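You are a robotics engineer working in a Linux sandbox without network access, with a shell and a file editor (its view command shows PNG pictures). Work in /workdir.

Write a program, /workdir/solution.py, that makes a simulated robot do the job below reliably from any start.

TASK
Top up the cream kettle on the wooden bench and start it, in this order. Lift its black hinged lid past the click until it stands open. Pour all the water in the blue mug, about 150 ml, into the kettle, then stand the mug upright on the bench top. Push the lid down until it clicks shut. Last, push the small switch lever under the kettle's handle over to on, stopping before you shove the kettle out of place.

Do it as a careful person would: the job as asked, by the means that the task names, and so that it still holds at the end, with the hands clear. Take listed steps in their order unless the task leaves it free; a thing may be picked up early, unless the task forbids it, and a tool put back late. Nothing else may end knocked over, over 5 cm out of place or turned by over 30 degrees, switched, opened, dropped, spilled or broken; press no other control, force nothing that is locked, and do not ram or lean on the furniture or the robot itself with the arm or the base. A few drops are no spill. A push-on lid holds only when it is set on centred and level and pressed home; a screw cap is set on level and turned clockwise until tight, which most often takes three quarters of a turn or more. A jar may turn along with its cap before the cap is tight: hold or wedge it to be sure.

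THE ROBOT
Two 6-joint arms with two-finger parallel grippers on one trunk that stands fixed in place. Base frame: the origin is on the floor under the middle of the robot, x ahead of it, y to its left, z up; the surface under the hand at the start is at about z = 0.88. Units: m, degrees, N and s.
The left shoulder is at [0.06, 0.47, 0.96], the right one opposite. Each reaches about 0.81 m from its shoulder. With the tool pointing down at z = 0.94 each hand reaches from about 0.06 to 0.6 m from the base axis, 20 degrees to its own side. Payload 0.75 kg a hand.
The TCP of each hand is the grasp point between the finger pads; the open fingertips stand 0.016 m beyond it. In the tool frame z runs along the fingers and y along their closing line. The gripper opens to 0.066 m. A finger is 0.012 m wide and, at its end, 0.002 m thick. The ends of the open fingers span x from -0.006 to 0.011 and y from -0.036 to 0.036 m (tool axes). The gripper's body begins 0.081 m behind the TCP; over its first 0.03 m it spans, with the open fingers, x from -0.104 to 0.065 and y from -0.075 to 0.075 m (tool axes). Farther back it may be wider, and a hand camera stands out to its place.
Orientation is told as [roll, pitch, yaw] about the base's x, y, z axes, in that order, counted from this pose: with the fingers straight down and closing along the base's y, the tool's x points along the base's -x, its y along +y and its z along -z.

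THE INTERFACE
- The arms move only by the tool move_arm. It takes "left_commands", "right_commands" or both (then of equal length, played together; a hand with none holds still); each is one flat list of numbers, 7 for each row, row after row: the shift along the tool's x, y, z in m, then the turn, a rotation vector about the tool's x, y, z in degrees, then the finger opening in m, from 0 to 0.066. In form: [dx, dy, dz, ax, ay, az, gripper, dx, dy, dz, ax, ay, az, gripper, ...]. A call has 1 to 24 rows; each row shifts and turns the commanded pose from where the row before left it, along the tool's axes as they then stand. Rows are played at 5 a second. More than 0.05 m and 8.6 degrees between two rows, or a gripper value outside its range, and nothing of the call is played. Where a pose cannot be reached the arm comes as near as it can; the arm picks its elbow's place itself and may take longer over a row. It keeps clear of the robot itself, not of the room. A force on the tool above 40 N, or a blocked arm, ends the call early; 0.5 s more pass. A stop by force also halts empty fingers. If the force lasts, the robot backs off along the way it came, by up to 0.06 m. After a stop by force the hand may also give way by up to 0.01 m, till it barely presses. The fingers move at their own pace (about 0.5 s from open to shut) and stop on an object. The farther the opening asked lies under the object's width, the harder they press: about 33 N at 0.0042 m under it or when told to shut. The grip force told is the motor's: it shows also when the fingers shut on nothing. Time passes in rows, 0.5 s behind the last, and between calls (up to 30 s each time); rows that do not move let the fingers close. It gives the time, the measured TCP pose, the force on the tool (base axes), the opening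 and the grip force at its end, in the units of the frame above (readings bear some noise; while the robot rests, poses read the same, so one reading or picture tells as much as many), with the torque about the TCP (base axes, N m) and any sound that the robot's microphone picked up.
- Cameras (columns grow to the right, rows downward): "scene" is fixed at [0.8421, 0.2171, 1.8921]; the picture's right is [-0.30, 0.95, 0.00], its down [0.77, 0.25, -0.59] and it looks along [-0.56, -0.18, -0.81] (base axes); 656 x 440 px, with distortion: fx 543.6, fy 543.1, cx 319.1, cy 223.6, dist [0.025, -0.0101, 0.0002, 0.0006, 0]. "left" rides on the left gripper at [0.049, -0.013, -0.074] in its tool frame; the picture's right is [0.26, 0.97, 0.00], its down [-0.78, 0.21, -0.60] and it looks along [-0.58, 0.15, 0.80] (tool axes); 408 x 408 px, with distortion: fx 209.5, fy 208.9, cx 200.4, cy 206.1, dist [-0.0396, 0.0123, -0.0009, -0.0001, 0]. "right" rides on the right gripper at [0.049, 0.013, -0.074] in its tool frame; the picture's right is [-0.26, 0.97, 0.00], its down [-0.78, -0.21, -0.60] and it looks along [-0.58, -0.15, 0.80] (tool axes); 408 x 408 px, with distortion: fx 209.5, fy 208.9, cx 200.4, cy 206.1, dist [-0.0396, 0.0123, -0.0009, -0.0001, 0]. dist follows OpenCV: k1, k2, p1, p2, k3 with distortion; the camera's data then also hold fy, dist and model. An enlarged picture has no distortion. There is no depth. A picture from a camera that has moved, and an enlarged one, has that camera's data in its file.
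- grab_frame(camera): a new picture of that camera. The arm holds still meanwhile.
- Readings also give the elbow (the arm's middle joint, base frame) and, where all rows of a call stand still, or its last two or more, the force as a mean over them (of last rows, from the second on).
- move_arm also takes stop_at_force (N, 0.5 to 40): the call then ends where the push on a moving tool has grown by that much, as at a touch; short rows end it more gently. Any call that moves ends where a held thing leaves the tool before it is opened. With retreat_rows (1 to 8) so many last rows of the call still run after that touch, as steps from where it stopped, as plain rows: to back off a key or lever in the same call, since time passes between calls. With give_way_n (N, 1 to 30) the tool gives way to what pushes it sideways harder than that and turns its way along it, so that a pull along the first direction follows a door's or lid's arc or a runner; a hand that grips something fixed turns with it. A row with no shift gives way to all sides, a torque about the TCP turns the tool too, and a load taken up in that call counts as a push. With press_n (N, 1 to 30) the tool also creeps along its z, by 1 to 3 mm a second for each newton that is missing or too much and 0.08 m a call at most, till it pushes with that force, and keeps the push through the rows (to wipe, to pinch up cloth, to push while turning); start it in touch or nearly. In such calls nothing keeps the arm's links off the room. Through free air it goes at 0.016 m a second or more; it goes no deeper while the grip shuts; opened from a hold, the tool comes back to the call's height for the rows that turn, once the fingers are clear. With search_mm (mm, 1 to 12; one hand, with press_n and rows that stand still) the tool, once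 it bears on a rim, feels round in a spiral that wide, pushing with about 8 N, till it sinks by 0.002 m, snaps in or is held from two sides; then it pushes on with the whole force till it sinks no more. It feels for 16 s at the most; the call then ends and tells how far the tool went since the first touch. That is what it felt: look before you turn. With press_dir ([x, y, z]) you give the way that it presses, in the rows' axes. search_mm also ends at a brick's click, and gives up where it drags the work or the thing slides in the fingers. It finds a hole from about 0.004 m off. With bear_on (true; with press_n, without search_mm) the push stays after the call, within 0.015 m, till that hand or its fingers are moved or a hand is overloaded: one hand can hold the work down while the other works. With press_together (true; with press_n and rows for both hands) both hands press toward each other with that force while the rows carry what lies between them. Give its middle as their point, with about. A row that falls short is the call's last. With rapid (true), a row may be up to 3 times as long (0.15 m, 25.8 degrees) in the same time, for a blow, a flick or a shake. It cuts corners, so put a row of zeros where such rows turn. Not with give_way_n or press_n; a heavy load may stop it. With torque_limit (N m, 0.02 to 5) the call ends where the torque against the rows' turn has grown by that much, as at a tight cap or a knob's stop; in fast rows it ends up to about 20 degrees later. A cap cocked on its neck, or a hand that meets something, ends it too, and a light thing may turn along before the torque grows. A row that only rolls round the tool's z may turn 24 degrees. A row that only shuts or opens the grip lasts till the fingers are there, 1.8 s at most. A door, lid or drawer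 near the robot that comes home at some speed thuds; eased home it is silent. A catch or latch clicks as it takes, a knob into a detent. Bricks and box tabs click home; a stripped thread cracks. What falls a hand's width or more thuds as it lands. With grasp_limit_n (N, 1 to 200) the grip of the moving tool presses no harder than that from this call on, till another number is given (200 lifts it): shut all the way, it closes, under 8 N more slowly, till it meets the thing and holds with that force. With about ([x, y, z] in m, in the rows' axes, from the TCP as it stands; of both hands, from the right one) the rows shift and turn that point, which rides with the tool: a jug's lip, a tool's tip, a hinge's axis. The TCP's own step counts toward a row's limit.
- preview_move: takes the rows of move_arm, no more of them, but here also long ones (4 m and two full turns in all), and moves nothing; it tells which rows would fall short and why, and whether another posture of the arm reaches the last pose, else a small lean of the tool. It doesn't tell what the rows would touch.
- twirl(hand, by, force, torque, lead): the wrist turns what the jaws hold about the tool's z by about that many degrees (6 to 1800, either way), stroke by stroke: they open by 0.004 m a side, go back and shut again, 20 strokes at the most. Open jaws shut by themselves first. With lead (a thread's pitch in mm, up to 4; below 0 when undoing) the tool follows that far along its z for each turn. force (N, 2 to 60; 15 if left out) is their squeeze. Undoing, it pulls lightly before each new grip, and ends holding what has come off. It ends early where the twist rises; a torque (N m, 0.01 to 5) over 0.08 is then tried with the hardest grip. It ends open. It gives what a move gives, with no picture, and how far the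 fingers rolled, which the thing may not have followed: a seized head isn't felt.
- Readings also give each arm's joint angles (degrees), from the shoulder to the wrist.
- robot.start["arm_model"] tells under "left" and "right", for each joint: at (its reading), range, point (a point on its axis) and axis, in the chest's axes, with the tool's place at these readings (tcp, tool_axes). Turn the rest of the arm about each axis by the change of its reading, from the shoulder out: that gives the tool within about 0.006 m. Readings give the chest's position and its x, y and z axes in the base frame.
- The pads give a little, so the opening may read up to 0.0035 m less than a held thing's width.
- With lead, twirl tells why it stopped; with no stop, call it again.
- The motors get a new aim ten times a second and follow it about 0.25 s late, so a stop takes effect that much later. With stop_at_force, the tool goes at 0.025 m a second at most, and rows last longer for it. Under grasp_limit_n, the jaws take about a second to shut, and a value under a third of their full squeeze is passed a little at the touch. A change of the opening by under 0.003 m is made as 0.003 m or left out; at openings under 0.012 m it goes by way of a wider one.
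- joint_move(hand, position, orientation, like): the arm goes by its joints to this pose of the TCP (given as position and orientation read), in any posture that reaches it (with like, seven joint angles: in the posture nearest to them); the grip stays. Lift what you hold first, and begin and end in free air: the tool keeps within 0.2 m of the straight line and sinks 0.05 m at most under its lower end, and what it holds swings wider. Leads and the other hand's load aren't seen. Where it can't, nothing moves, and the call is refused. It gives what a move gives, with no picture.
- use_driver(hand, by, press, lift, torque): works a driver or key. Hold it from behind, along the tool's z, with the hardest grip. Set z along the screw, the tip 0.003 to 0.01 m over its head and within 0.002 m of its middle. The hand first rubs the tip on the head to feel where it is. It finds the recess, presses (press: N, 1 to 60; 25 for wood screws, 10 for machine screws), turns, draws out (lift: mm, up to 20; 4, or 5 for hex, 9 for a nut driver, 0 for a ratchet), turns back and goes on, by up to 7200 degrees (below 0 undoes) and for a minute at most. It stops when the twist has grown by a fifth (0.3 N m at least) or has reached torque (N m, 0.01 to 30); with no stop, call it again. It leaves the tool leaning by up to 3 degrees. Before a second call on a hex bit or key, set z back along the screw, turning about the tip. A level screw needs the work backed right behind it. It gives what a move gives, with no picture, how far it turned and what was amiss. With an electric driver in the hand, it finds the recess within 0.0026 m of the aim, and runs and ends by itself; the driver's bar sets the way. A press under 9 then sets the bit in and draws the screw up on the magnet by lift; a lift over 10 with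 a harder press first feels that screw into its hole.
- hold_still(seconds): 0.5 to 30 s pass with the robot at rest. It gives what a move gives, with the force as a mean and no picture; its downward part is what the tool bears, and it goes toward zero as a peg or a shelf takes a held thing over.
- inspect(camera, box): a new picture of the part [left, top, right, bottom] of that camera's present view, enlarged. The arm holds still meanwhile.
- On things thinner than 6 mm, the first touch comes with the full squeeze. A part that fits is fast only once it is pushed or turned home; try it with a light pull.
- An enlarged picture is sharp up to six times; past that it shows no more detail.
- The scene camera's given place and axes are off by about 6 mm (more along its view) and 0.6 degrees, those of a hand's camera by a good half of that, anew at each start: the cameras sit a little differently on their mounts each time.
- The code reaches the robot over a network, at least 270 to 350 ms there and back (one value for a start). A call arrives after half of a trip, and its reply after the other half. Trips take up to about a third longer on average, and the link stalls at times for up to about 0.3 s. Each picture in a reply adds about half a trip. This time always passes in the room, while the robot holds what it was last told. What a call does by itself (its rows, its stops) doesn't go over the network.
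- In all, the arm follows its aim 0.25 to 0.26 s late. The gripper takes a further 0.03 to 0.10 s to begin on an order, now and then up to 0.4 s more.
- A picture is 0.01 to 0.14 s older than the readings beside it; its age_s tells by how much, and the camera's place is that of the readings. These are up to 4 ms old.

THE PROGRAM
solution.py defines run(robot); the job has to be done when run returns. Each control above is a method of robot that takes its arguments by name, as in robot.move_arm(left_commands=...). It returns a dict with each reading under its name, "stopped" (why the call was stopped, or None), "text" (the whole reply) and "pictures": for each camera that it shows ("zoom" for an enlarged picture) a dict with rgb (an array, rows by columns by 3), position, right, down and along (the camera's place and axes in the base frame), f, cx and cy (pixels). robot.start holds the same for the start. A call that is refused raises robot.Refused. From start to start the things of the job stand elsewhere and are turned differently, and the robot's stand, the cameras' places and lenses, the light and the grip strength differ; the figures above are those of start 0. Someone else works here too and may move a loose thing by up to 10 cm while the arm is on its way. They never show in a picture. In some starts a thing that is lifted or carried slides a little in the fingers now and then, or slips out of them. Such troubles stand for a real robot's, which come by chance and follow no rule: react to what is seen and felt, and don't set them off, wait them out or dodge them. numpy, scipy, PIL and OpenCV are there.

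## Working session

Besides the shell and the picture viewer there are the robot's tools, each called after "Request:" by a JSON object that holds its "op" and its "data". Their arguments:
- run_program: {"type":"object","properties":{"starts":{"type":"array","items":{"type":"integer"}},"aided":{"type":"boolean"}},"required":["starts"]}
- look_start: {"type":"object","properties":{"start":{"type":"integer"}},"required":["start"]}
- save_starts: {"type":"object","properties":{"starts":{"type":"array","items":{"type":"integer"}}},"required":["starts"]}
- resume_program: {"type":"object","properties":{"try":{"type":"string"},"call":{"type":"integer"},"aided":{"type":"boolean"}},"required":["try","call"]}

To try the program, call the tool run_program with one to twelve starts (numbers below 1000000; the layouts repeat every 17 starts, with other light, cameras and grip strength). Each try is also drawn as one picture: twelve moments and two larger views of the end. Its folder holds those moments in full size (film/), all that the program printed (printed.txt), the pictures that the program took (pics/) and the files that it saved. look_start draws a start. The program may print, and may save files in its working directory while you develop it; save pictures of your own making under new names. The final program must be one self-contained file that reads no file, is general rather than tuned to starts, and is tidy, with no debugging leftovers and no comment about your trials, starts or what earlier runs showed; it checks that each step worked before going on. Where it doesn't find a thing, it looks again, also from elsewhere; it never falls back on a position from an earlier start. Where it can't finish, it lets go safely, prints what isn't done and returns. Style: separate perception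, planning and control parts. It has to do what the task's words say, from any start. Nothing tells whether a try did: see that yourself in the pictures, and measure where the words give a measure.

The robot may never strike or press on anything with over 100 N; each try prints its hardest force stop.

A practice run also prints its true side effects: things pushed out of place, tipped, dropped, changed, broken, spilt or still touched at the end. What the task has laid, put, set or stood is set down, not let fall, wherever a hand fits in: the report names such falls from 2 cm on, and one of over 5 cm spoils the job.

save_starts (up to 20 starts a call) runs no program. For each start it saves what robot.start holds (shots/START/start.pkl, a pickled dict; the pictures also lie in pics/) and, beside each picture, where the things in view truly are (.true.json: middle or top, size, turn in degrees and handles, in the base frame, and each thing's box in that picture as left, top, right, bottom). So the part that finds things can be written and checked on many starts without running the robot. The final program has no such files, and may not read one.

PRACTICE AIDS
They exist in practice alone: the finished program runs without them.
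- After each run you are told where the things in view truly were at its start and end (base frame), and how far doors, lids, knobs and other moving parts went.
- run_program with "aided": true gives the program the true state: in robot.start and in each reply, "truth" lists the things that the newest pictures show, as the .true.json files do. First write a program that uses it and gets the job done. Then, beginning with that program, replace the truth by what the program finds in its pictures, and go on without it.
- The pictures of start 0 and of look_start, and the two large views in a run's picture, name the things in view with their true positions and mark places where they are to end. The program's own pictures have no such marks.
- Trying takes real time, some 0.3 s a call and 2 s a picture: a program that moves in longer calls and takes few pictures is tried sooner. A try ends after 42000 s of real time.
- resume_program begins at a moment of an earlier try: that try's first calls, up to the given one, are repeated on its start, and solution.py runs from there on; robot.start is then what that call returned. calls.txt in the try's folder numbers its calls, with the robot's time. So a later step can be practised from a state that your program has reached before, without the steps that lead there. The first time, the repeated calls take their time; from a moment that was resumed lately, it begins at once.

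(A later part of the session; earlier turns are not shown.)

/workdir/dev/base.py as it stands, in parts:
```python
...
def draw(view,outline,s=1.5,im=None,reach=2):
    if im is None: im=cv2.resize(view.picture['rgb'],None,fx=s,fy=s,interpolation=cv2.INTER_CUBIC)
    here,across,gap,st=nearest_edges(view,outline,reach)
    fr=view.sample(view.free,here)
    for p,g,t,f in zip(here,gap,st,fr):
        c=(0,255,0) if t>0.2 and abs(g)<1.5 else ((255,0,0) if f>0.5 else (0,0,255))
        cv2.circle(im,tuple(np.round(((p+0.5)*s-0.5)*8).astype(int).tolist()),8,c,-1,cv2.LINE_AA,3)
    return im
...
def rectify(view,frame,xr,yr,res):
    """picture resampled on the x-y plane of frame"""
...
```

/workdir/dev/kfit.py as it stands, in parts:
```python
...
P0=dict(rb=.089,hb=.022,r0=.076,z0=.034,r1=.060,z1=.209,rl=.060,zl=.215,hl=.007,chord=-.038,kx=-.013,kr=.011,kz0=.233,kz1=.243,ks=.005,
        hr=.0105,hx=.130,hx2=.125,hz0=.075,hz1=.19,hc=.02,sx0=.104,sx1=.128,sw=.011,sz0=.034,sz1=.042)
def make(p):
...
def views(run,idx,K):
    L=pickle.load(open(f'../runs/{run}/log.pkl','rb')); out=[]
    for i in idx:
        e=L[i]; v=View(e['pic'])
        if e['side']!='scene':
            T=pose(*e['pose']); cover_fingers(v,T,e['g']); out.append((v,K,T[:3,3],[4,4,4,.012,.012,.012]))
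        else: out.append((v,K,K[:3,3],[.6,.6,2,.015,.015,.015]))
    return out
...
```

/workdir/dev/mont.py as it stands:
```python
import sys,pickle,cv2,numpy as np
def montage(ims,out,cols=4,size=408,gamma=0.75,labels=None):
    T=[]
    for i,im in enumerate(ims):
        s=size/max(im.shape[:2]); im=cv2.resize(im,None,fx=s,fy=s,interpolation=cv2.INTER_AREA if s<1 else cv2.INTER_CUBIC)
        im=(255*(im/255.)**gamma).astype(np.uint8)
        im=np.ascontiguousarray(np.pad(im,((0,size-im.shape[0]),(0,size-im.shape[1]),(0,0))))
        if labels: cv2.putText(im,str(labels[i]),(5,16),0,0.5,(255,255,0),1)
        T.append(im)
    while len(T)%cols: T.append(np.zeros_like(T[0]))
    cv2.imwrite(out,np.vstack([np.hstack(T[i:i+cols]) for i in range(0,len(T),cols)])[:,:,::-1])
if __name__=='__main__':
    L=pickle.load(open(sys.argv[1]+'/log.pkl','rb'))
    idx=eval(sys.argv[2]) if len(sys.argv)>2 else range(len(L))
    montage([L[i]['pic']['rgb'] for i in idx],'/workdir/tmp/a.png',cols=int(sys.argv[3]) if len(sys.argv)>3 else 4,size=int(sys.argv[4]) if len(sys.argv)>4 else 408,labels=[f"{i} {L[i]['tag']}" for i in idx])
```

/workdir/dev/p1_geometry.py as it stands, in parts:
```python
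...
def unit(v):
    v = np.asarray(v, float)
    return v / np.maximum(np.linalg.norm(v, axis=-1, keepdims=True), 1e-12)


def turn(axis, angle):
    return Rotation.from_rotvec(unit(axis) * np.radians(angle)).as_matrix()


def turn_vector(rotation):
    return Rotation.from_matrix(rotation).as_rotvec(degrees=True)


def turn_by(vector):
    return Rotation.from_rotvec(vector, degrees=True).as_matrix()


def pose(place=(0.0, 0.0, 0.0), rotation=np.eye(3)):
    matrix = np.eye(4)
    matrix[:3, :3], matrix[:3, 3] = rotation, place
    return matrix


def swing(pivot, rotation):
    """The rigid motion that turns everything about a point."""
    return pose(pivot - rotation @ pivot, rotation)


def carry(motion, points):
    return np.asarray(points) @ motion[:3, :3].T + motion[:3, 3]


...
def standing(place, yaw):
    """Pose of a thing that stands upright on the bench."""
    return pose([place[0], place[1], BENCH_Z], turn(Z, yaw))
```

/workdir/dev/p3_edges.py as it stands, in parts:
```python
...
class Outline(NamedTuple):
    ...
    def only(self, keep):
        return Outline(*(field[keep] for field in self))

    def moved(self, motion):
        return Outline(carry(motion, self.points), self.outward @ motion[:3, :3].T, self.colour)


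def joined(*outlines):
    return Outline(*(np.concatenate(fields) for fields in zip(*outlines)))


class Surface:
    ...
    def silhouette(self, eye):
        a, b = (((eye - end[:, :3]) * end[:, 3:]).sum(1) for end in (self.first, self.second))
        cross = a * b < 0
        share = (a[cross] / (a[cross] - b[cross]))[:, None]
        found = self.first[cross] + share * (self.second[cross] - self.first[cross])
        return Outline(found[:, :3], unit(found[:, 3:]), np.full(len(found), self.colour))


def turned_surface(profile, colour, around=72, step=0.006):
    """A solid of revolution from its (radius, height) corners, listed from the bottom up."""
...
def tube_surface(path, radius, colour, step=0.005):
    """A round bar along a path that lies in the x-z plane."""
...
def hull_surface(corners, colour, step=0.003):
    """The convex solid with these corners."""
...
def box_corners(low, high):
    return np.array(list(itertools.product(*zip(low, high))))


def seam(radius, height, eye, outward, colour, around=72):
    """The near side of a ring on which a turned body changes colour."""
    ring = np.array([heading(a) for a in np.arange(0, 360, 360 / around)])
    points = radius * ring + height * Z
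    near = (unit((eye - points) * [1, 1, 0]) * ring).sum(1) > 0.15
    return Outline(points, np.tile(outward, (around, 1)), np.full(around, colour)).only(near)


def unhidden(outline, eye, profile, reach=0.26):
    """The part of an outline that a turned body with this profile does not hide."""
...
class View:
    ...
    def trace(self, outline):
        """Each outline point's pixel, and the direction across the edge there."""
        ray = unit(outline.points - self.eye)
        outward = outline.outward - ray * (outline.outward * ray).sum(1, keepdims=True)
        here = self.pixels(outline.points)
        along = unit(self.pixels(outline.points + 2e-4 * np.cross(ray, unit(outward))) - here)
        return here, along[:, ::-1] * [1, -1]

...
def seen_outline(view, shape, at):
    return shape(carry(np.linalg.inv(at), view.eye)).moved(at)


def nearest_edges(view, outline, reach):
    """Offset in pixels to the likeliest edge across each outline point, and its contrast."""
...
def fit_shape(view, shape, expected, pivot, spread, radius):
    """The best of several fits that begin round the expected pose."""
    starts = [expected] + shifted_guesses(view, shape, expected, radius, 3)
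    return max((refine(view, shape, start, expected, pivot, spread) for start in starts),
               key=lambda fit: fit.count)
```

View /workdir/tmp/a.png

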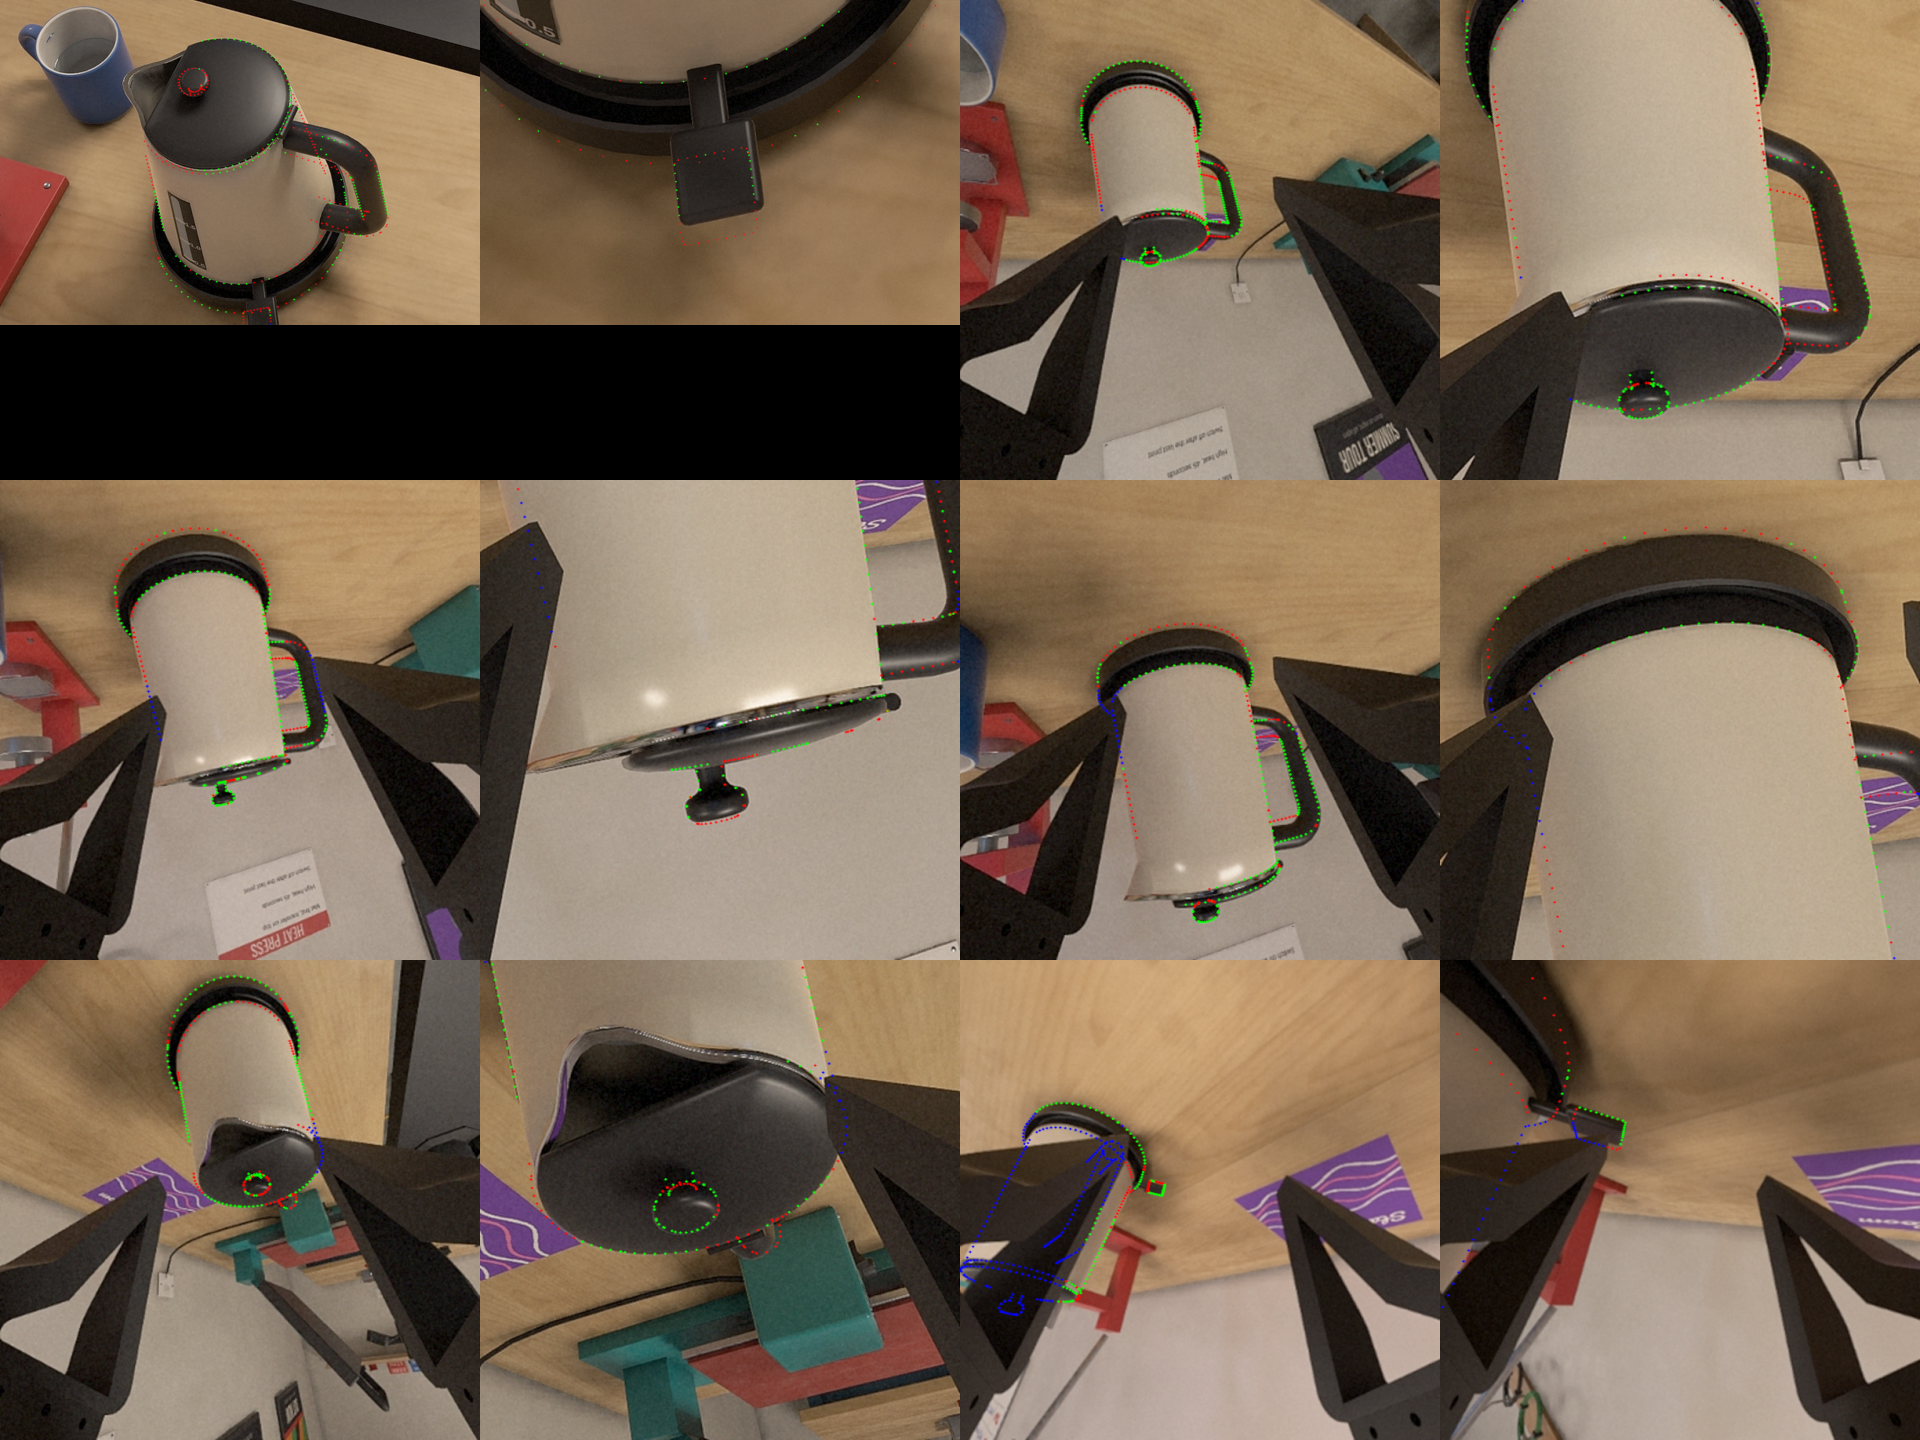

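```bash
cd /workdir/dev && cat > bundle.py <<'EOF'
from base import *
from scipy.spatial import cKDTree
def bundle(make,P,V,groups,F,reaches,priors,free,prior_sd=0.004):
    """V: views; groups: pose index per view; F: pose per group"""
    P=dict(P); P0=dict(P); n=len(free); G=len(F)
    for reach in reaches:
        shape=make(P); T=[]
        for (v,K,piv,sp),g in zip(V,groups):
            rr=reach*(1.0 if 'dist' in v.picture else 1.5)
            here,ac,gap,st=nearest_edges(v,seen_outline(v,shape,F[g]),round(rr))
            k=st>0.15; T.append(((here+ac*gap[:,None])[k],here[k],ac[k],st[k],rr))
        def res(shape,i,at):
            v=V[i][0]; t,h0,a0,st,rr=T[i]
            h,a=v.trace(seen_outline(v,shape,at))
            j=cKDTree(h).query(h0)[1]; a=a[j]*np.sign((a[j]*a0).sum(1))[:,None]
            return ((h[j]-t)*a).sum(1)
        r0=[res(shape,i,F[g]) for i,g in enumerate(groups)]
        J=[np.zeros((len(r),n+6*G)) for r in r0]
        for k,name in enumerate(free):
            Q=dict(P); Q[name]+=1e-4; s=make(Q)
            for i,g in enumerate(groups): J[i][:,k]=np.clip((res(s,i,F[g])-r0[i])/1e-4,-5000,5000)
        def mv(g,d): c=carry(F[g],[0,0,0.1]); return pose(d[3:])@swing(c,turn_by(np.degrees(d[:3])))@F[g]
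        for i,g in enumerate(groups):
            for k in range(6): J[i][:,n+6*g+k]=np.clip((res(shape,i,mv(g,np.eye(6)[k]*1e-4))-r0[i])/1e-4,-5000,5000)
        r=np.concatenate(r0); J=np.vstack(J); st=np.concatenate([t[3] for t in T]); sc=np.concatenate([np.full(len(t[3]),t[4]/2.5) for t in T])
        d=np.zeros(n+6*G)
        for _ in range(4):
            w=st**2/(1+((r+J@d)/sc)**2)**2
            H=J.T@(w[:,None]*J); b=-J.T@(w*r)
            H[:n,:n]+=np.eye(n)/prior_sd**2; b[:n]+=np.array([P0[k]-P[k] for k in free])/prior_sd**2
            H[n:,n:]+=np.diag(np.tile([1/.02**2]*3+[1/.005**2]*3,G))
            for co,val,sd in priors:
                a=np.zeros(n+6*G)
                for k,c in co.items(): a[free.index(k)]=c
                H+=np.outer(a,a)/sd**2; b+=a*(val-sum(P[k]*c for k,c in co.items()))/sd**2
            d=np.linalg.solve(H,b)
        for k,name in enumerate(free): P[name]+=d[k]
        F=[mv(g,d[n+6*g:n+6*g+6]) for g in range(G)]
        print(reach,np.median(np.abs(r)))
    print({k:round(float(x),4) for k,x in P.items()})
    return P,F
EOF
cat > kfit2.py <<'EOF'
from kfit import *
from bundle import bundle
V=views('004_start0',[0,1,3,4,5,6,7,8,9,10,15,16,18,19],standing([0.45,-0.108],90))
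F=pickle.load(open('../tmp/F.pkl','rb')); F=[F[i] for i in [0,2,4,6,8,10,11]]
groups=[0,0,1,1,2,2,3,3,4,4,5,5,6,6]
P=dict(P0,hz0=0.066,hz1=0.195,rb=0.087,sx0=0.096,sx1=0.122,r0=.078,r1=.061)
P,F=bundle(make,P,V,groups,F,[8,8,6,6,5,4,4,3,3,2,2],[({'hx':1,'hr':1},0.141,0.0002),({'zl':1},0.215,0.0002),({'kx':1},-0.013,0.0003)],[k for k in P if k!='chord'])
shape=make(P); ims=[]
for (v,K,piv,sp),g in list(zip(V,groups)):
    D=K@np.linalg.inv(F[g]); print(turn_vector(D[:3,:3]),carry(D,piv)-piv)
    ims.append(draw(v,seen_outline(v,shape,F[g])))
montage([ims[i] for i in [0,1,3,5,6,7,9,11,13]],'../tmp/a.png',3,560)
pickle.dump((P,F),open('../tmp/F2.pkl','wb'))
EOF
python3 kfit2.py
```

```text
8 1.6602657884359107
8 0.8332618176937105
6 0.6338060945272446
6 0.5951946415007073
5 0.5809690244495724
4 0.5618674047291242
4 0.532811593264342
3 0.4964612680487328
3 0.4761863555759397
2 0.45502207055687827
2 0.4347910471260569
{'rb': 0.0892, 'hb': 0.0242, 'r0': 0.0805, 'z0': 0.0338, 'r1': 0.0602, 'z1': 0.2109, 'rl': 0.0607, 'zl': 0.2151, 'hl': 0.0115, 'chord': -0.038, 'kx': -0.0129, 'kr': 0.0118, 'kz0': 0.2356, 'kz1': 0.2445, 'ks': 0.0054, 'hr': 0.0113, 'hx': 0.1296, 'hx2': 0.1244, 'hz0': 0.0595, 'hz1': 0.1973, 'hc': 0.0283, 'sx0': 0.0988, 'sx1': 0.1273, 'sw': 0.0114, 'sz0': 0.0349, 'sz1': 0.0398}
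[-0.2661  0.1582  0.3211] [0.0084 0.0121 0.0103]
[-0.2661  0.1582  0.3211] [0.0084 0.0121 0.0103]
[3.1053 2.4574 3.1458] [-0.011  -0.0061  0.0052]
[3.1053 2.4574 3.1458] [-0.011  -0.0061  0.0052]
[1.646  3.6479 1.2805] [-0.0088 -0.0091 -0.0001]
[1.646  3.6479 1.2805] [-0.0088 -0.0091 -0.0001]
[2.4337 2.9423 0.2898] [-0.0098 -0.0067 -0.0001]
[2.4337 2.9423 0.2898] [-0.0098 -0.0067 -0.0001]
[5.0499 0.386  3.2334] [-0.0015 -0.0062  0.0108]
[5.0499 0.386  3.2334] [-0.0015 -0.0062  0.0108]
[-0.6836  2.0885  2.0168] [-0.0063  0.0012  0.0063]
[-0.6836  2.0885  2.0168] [-0.0063  0.0012  0.0063]
[-1.6001  1.953   1.9719] [0.0033 0.0061 0.0014]
[-1.6001  1.953   1.9719] [0.0033 0.0061 0.0014]
```

View /workdir/tmp/a.png

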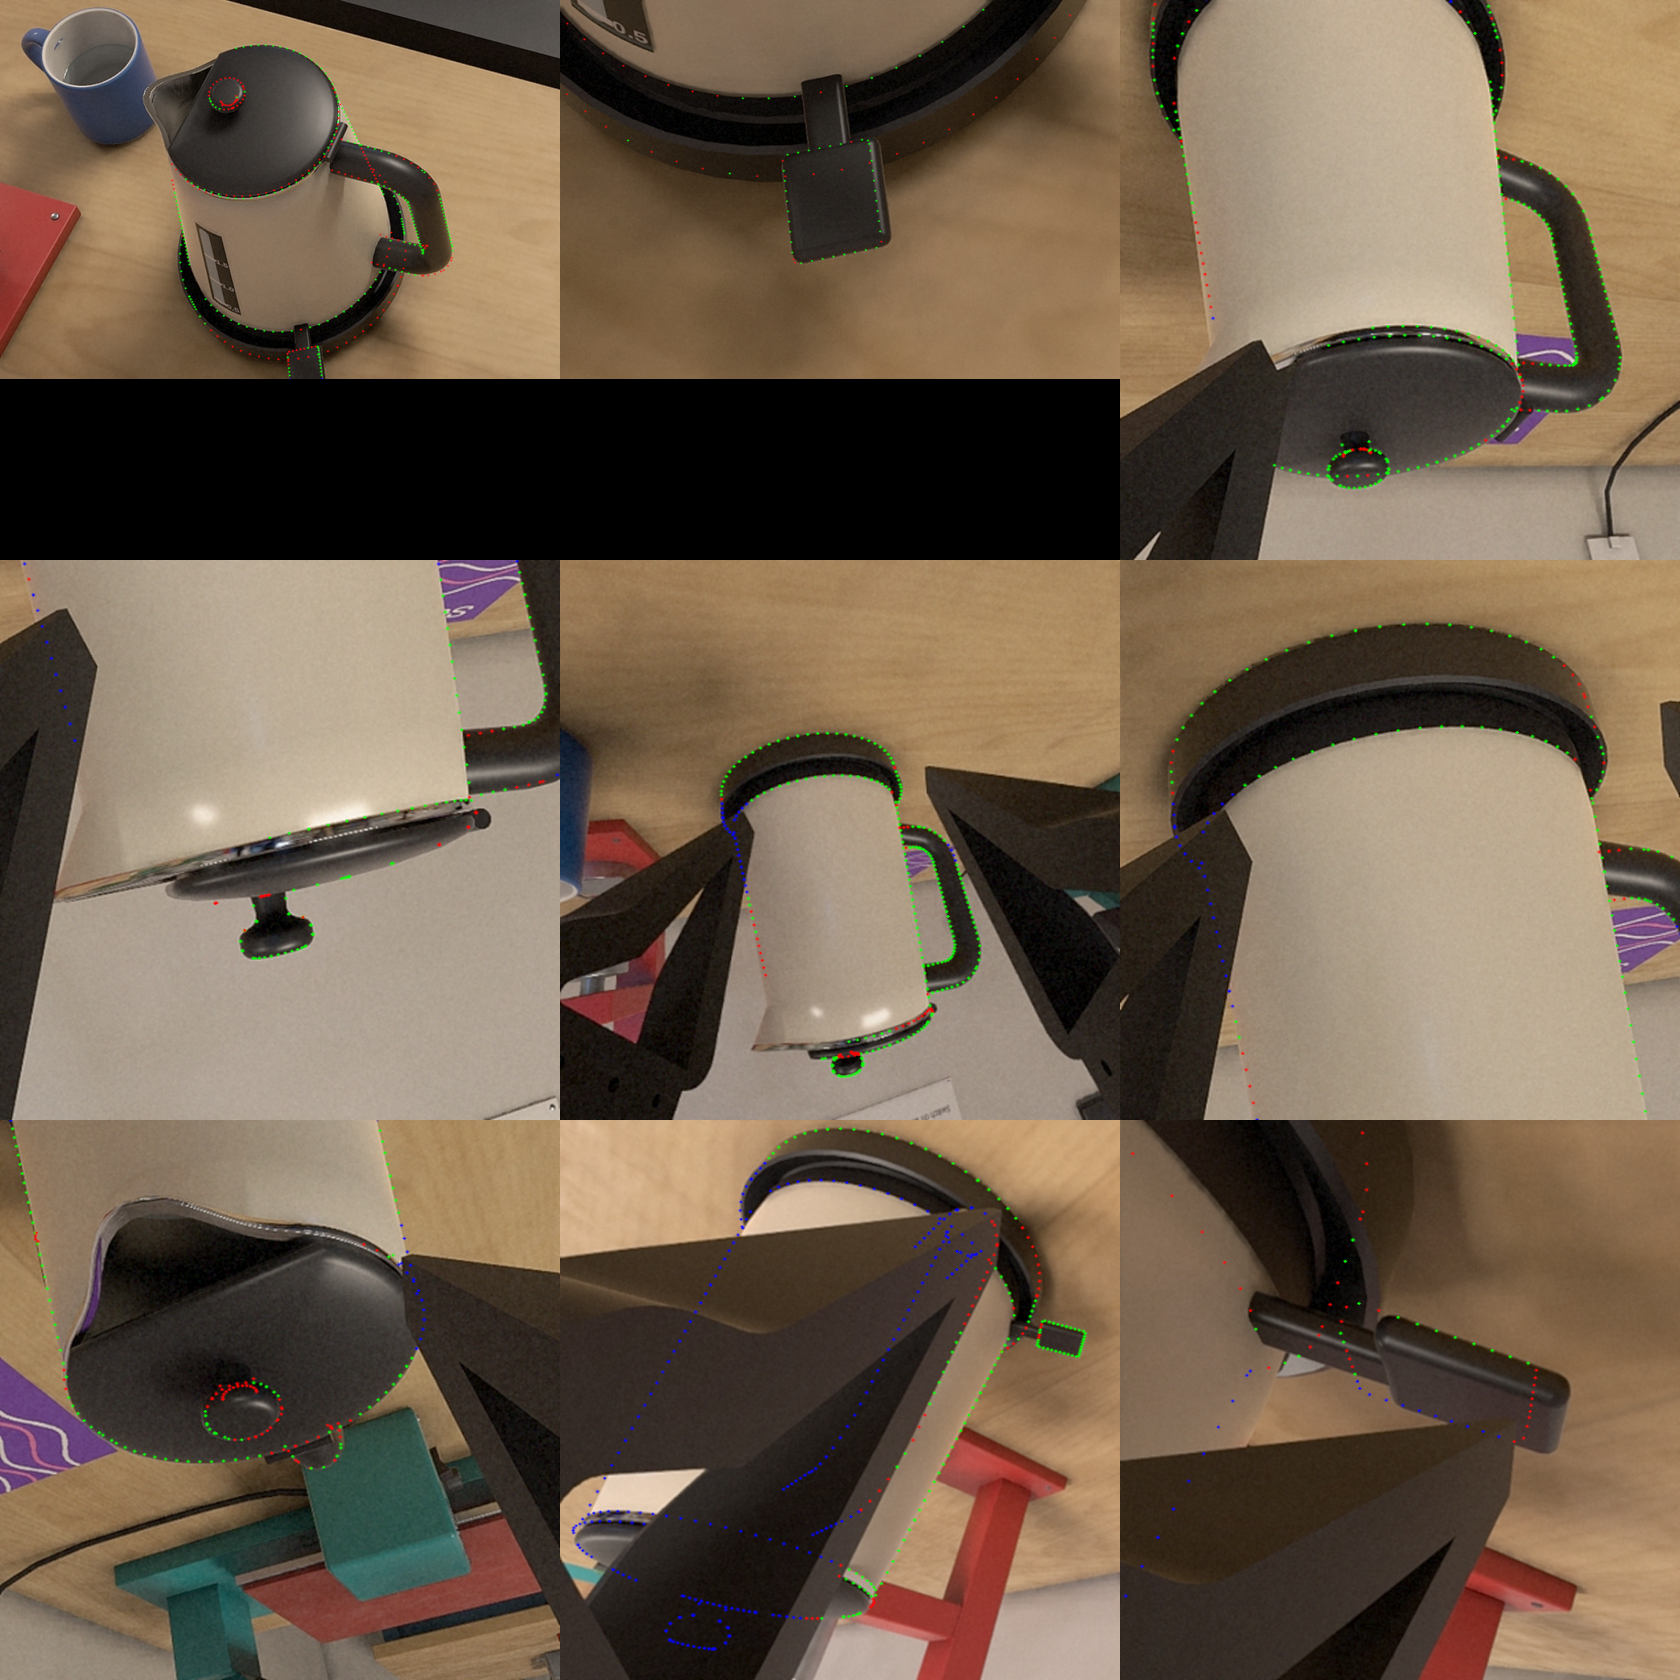

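```bash
cd /workdir/dev && cat > krect.py <<'EOF'
from kfit import *
V=views('004_start0',[4,6,7,8],standing([0.45,-0.108],90))
P,F=pickle.load(open('../tmp/F2.pkl','rb'))
fr=pose(rotation=np.array([X,Z,-Y]).T)
a=rectify(V[2][0],F[3]@fr,(-0.11,0.16),(-0.02,0.26),0.0003)
b=rectify(V[1][0],F[2]@fr,(-0.09,0.10),(0.16,0.26),0.0002)
c=rectify(V[3][0],F[3]@fr,(-0.10,0.12),(-0.02,0.08),0.22/b.shape[1])
r=np.vstack([b,c[:,:b.shape[1]]]); H=max(len(r),len(a))
cv2.imwrite('../tmp/a.png',np.hstack([np.pad(x,((0,H-len(x)),(0,0),(0,0))) for x in (a,r)])[:,:,::-1])
EOF
python3 krect.py
```

```text
(no output)
```

View /workdir/tmp/a.png

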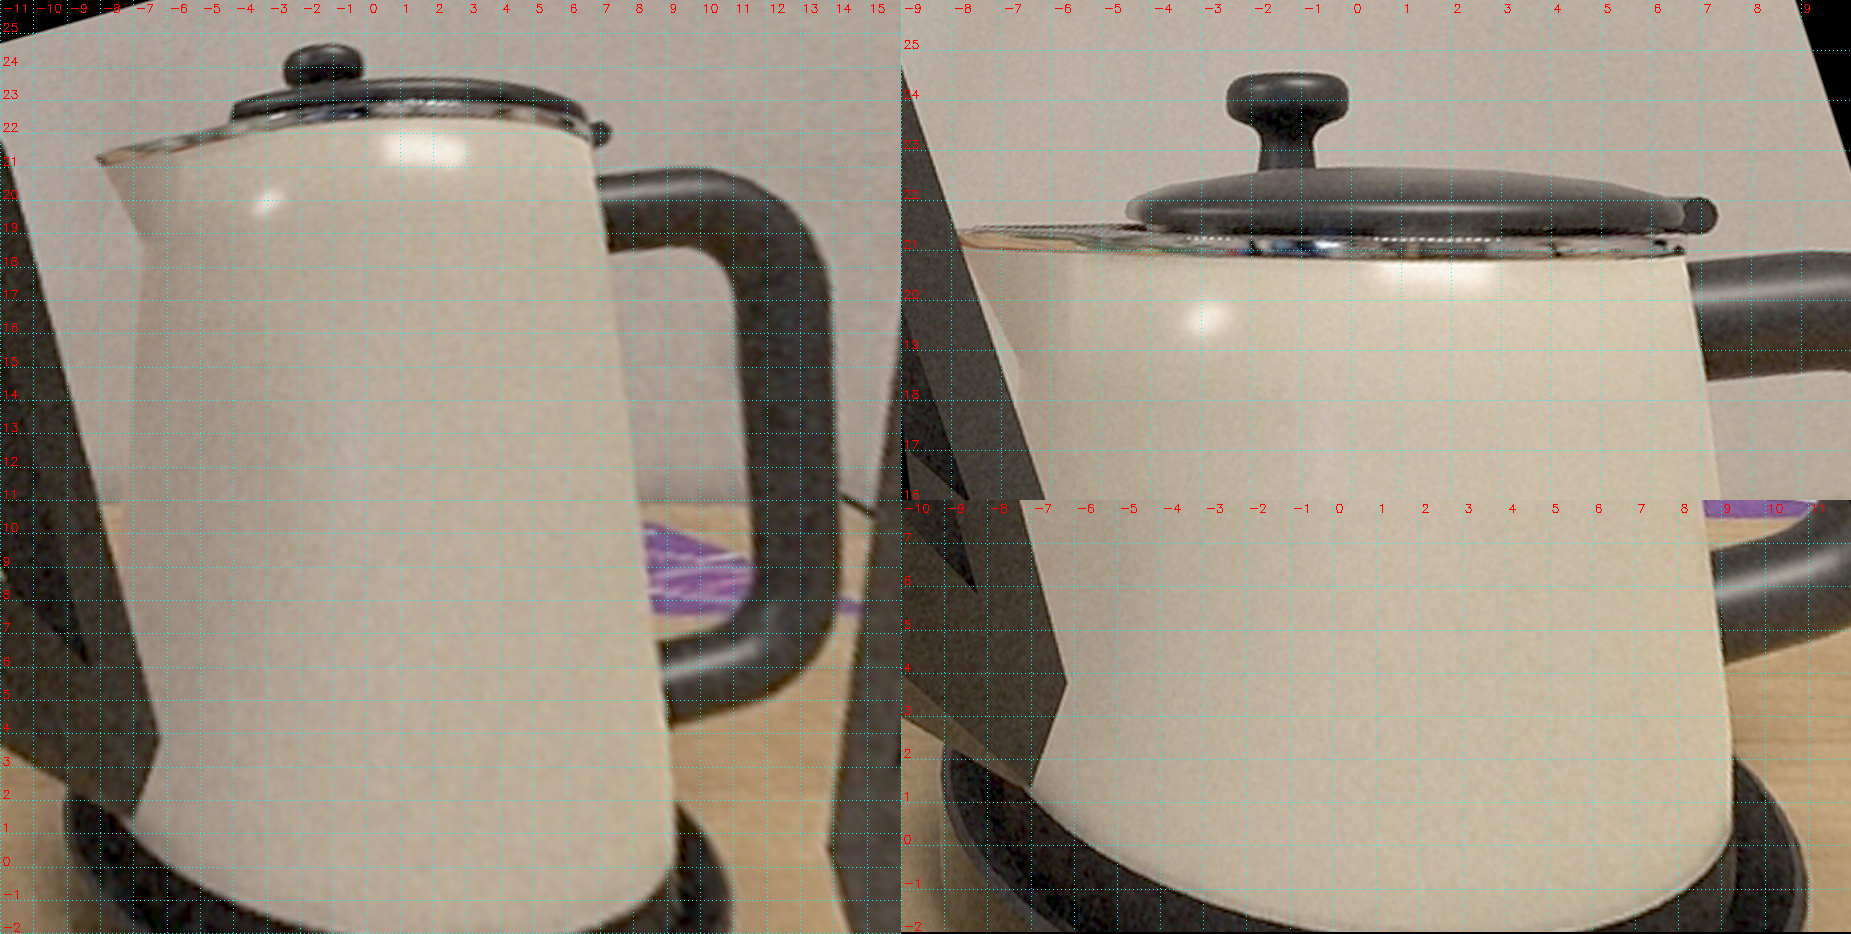

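```bash
cd /workdir/dev && cat > kfit3.py <<'EOF'
from kfit import *
from bundle import bundle
P1=dict(rb=.089,hb=.022,r0=.078,z0=.033,ra=.076,rb2=.070,r1=.060,z1=.2085,rl=.060,zl=.2155,hl=.009,chord=-.040,kx=-.013,kr=.012,kz0=.2335,kz1=.244,ks=.0055,
        hr=.0115,hx=.1295,hx2=.1245,hz0=.054,hz0b=.064,hz1=.194,hz1b=.198,hc=.026,sx0=.099,sx1=.127,sw=.0115,sz0=.034,sz1=.042)
def make(p):
    p=type('P',(),p)
    wall=[(p.r0,p.z0),(p.ra,0.08),(p.rb2,0.14),(p.r1,p.z1)]
    prof=[(p.rb,0),(p.rb,p.hb),(p.r0,p.hb+1e-4)]+wall+[(p.rl,p.zl),(0,p.zl+p.hl)]
    base=turned_surface([(p.rb-.002,0),(p.rb,0),(p.rb,p.hb),(p.rb-.002,p.hb)],DARK)
    body=turned_surface(wall,CREAM)
    lid=turned_surface([(p.rl-.002,p.zl-.003),(p.rl,p.zl-.001),(p.rl,p.zl+.001),(p.rl-.004,p.zl+.003),(.04,p.zl+.7*p.hl),(.02,p.zl+.93*p.hl),(.002,p.zl+p.hl)],DARK,step=1)
    knob=turned_surface([(p.ks,p.zl+p.hl+.001),(p.ks,p.kz0-.002),(p.kr-.002,p.kz0+.001),(p.kr,p.kz0+.004),(p.kr,p.kz1-.003),(p.kr-.003,p.kz1-.0005),(0.001,p.kz1)],DARK,around=24)
    C=np.array([(p.r0+.002,0,p.hz0),(p.hx,0,p.hz0b),(p.hx2,0,p.hz1b),(p.r1+.004,0,p.hz1)])
    path=[C[0]]
    for i in (1,2):
        a=C[i]+p.hc*unit(C[i-1]-C[i]); b=C[i]+p.hc*unit(C[i+1]-C[i])
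        path+=[(1-t)**2*a+2*t*(1-t)*C[i]+t*t*b for t in np.linspace(0,1,5)]
    path.append(C[3]); make.path=np.array(path)
    handle=tube_surface(path,p.hr,DARK)
    sw=hull_surface(box_corners((p.sx0,-p.sw,p.sz0),(p.sx1,p.sw,p.sz1)),DARK)
    S=pose(rotation=turn(Z,-60)); KN=pose([p.kx,0,0])
    def shape(eye):
        l=lid.silhouette(eye); l=l.only(l.points[:,0]>p.chord)
        b=body.silhouette(eye); b=b.only((b.points[:,0]>-0.03)|(b.points[:,2]<0.17))
        top=seam(p.r1,p.z1,eye,Z,CREAM); top=top.only(top.points[:,0]>-0.025)
        o=joined(base.silhouette(eye),b,seam(p.r0,p.z0,eye,Z,DARK),top,l,knob.silhouette(eye-KN[:3,3]).moved(KN),handle.silhouette(eye),sw.silhouette(carry(np.linalg.inv(S),eye)).moved(S))
        return unhidden(o,eye,prof)
    return shape
PRI=[({'hx':1,'hr':1},0.141,0.0002),({'z1':1},0.2085,0.0002),({'kx':1},-0.013,0.0003),({'r0':1},0.0775,0.0002),({'sz1':1},0.042,0.0002),({'sz0':1},0.034,0.0003),({'hb':1},0.022,0.0003)]
if __name__=='__main__':
    V=views('004_start0',[0,1,3,4,5,6,7,8,9,10,15,16],standing([0.45,-0.108],90))
    _,F=pickle.load(open('../tmp/F2.pkl','rb')); F=F[:6]
    groups=[0,0,1,1,2,2,3,3,4,4,5,5]
    P,F=bundle(make,P1,V,groups,F,[8,8,6,6,5,4,4,3,3,2,2],PRI,[k for k in P1 if k!='chord'],0.002)
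    shape=make(P); ims=[]; print(make.path[:,[0,2]].round(4).tolist())
    for (v,K,piv,sp),g in list(zip(V,groups)):
        D=K@np.linalg.inv(F[g]); ims.append(draw(v,seen_outline(v,shape,F[g])))
        if 'dist' in v.picture: print(turn_vector(D[:3,:3]),carry(D,piv)-piv)
    montage([ims[i] for i in [0,1,3,7]],'../tmp/a.png',4,480)
    pickle.dump((P,F),open('../tmp/F3.pkl','wb'))
EOF
python3 kfit3.py
cat > mfit.py <<'EOF'
from kfit import *
from bundle import bundle
M0=dict(r=.039,rf=.036,zf=.004,h=.095,rw=.0375,hr=.0058,ha=.033,hz=.054,hb=.028)
def makem(p):
    p=type('P',(),p)
    prof=[(p.rf,0),(p.r,p.zf),(p.r,p.h-.002),(p.rw,p.h)]
    body=turned_surface([(p.rf-.002,0)]+prof+[(p.rw-.002,p.h)],BLUE,step=.004)
    a=np.radians(np.linspace(-80,80,12))
    handle=tube_surface(np.c_[.039+p.ha*np.cos(a),0*a,p.hz+p.hb*np.sin(a)],p.hr,BLUE,step=.003)
    def shape(eye):
        return unhidden(joined(body.silhouette(eye),seam(p.rw,p.h-.0003,eye,unit(Z),BLUE),handle.silhouette(eye)),eye,prof,0.12)
    return shape
if __name__=='__main__':
    V=views('004_start0',[2,12,13,14],standing([0.369,-0.327],-95))
    shape=makem(M0); F=[fit_shape(v,shape,K,piv,sp,45).pose for v,K,piv,sp in V[:3]]
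    groups=[0,1,2,2]
    P,F=bundle(makem,M0,V,groups,F,[5,4,4,3,3,2,2],[({'r':1},0.039,0.0001),({'h':1},0.095,0.0001)],list(M0),0.002)
    shape=makem(P); ims=[]
    for (v,K,piv,sp),g in list(zip(V,groups)):
        D=K@np.linalg.inv(F[g]); ims.append(draw(v,seen_outline(v,shape,F[g])))
        print(turn_vector(D[:3,:3]),carry(D,piv)-piv)
    montage(ims,'../tmp/b.png',4,480)
    cv2.imwrite('../tmp/a.png',np.vstack([cv2.imread('../tmp/a.png'),cv2.imread('../tmp/b.png')]))
EOF
python3 mfit.py
```

```text
8 1.1835455149412144
8 0.6930124908685698
6 0.6776930838823378
6 0.6506051421165508
5 0.6396149694919621
4 0.6319623962044687
4 0.6100893951952501
3 0.5770689472556151
3 0.5701396614313009
2 0.5123521089553792
2 0.4773160023614781
{'rb': 0.0887, 'hb': 0.022, 'r0': 0.0778, 'z0': 0.031, 'ra': 0.0746, 'rb2': 0.0677, 'r1': 0.0592, 'z1': 0.2086, 'rl': 0.0591, 'zl': 0.2142, 'hl': 0.0097, 'chord': -0.04, 'kx': -0.013, 'kr': 0.0116, 'kz0': 0.2327, 'kz1': 0.2425, 'ks': 0.0067, 'hr': 0.0113, 'hx': 0.1297, 'hx2': 0.1203, 'hz0': 0.0538, 'hz0b': 0.0657, 'hz1': 0.1939, 'hz1b': 0.197, 'hc': 0.0298, 'sx0': 0.098, 'sx1': 0.125, 'sw': 0.0112, 'sz0': 0.0341, 'sz1': 0.0419}
[[0.0798, 0.0538], [0.1007, 0.0587], [0.1132, 0.0636], [0.1219, 0.0714], [0.1267, 0.082], [0.1276, 0.0954], [0.1224, 0.1673], [0.1196, 0.1802], [0.1134, 0.1892], [0.1037, 0.1942], [0.0905, 0.1954], [0.0632, 0.1939]]
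[3.2487 2.5194 3.0043] [-0.0076 -0.0047  0.0013]
[1.6793 3.6678 0.765 ] [-0.0067 -0.0072 -0.0023]
[ 2.4352  2.0064 -0.5238] [-0.0085 -0.0039 -0.0048]
[5.4608 0.1008 3.4104] [-0.0015 -0.0053  0.0069]
[-4.8698  0.7385  1.1386] [-0.0058  0.0084 -0.017 ]
5 1.181741192936901
4 0.8896456100046739
4 0.7630168795585602
3 0.7514321506023359
3 0.7168854773044343
2 0.6231564879417466
2 0.5694795809686055
{'r': 0.039, 'rf': 0.036, 'zf': 0.0017, 'h': 0.095, 'rw': 0.0372, 'hr': 0.0058, 'ha': 0.0323, 'hz': 0.0519, 'hb': 0.0303}
[ 2.4061 -1.4941 -1.02  ] [-0.     -0.0106 -0.0137]
[-6.7022  3.7655  2.9002] [ 0.0006  0.0085 -0.0056]
[ 4.0946  1.7879 -1.0088] [-0.0024 -0.0109  0.0046]
[ 4.0946  1.7879 -1.0088] [-0.0024 -0.0109  0.0046]
```

View /workdir/tmp/a.png

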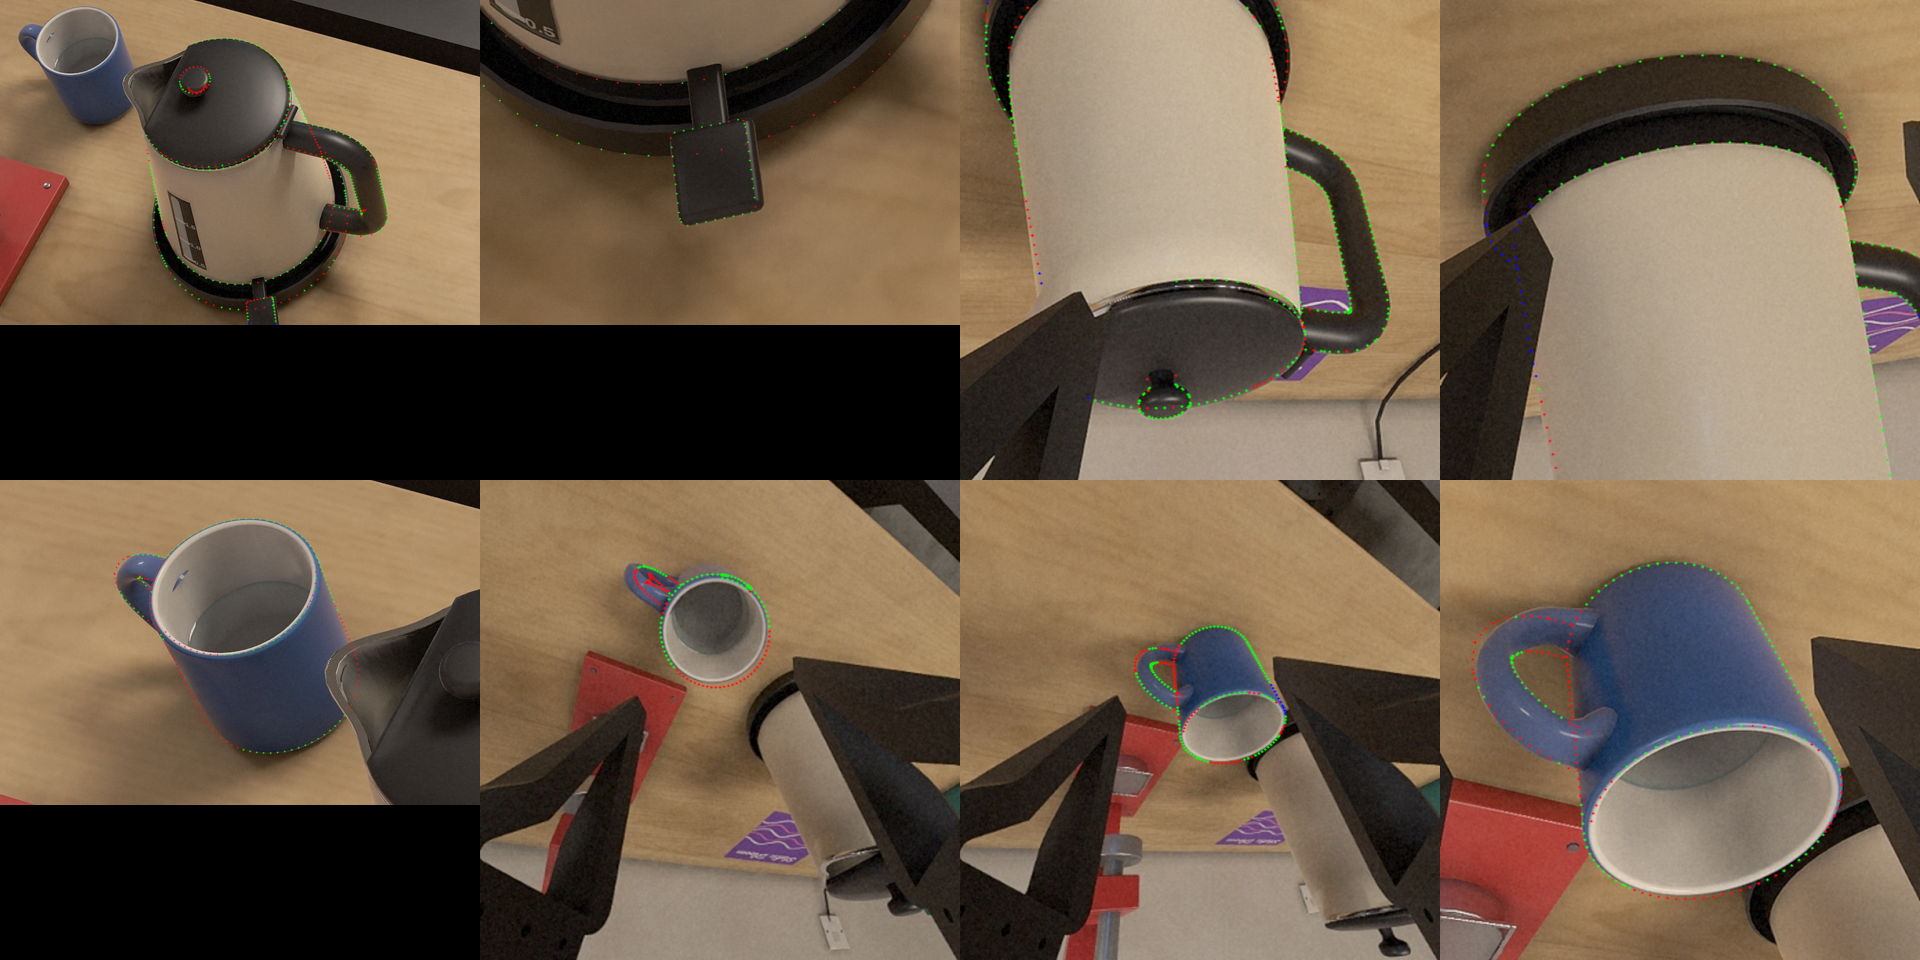

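```bash
cd /workdir; python3 -c "
import pickle,cv2,numpy as np
L=pickle.load(open('runs/004_start0/log.pkl','rb'))
a=L[14]['pic']['rgb'][50:370,20:360]; b=L[12]['pic']['rgb'][55:185,115:255]; c=L[2]['pic']['rgb'][40:390,150:500]
ims=[cv2.resize(x,(int(620*x.shape[1]/x.shape[0]),620),interpolation=cv2.INTER_CUBIC) for x in (a,b,c)]
o=np.hstack(ims); cv2.imwrite('tmp/a.png',(255*(o/255.)**0.7).astype(np.uint8)[:,:,::-1])
print(L[12]['pic']['rgb'][125,148:162]); print(L[12]['pic']['rgb'][165:176,200])
"
```

```text
[[ 77  51  32]
 [ 74  54  33]
 [ 71  51  28]
 [ 73  52  35]
 [ 71  53  44]
 [ 68  58  57]
 [ 56  54  66]
 [ 85  85  94]
 [162 153 149]
 [177 162 147]
 [153 140 119]
 [143 130 108]
 [144 130 111]
 [140 126 109]]
[[131 115 100]
 [130 114 100]
 [138 119 106]
 [137 121 104]
 [174 161 141]
 [181 168 152]
 [125 111  98]
 [107  86  65]
 [138 107  78]
 [140 106  69]
 [140 105  65]]
```

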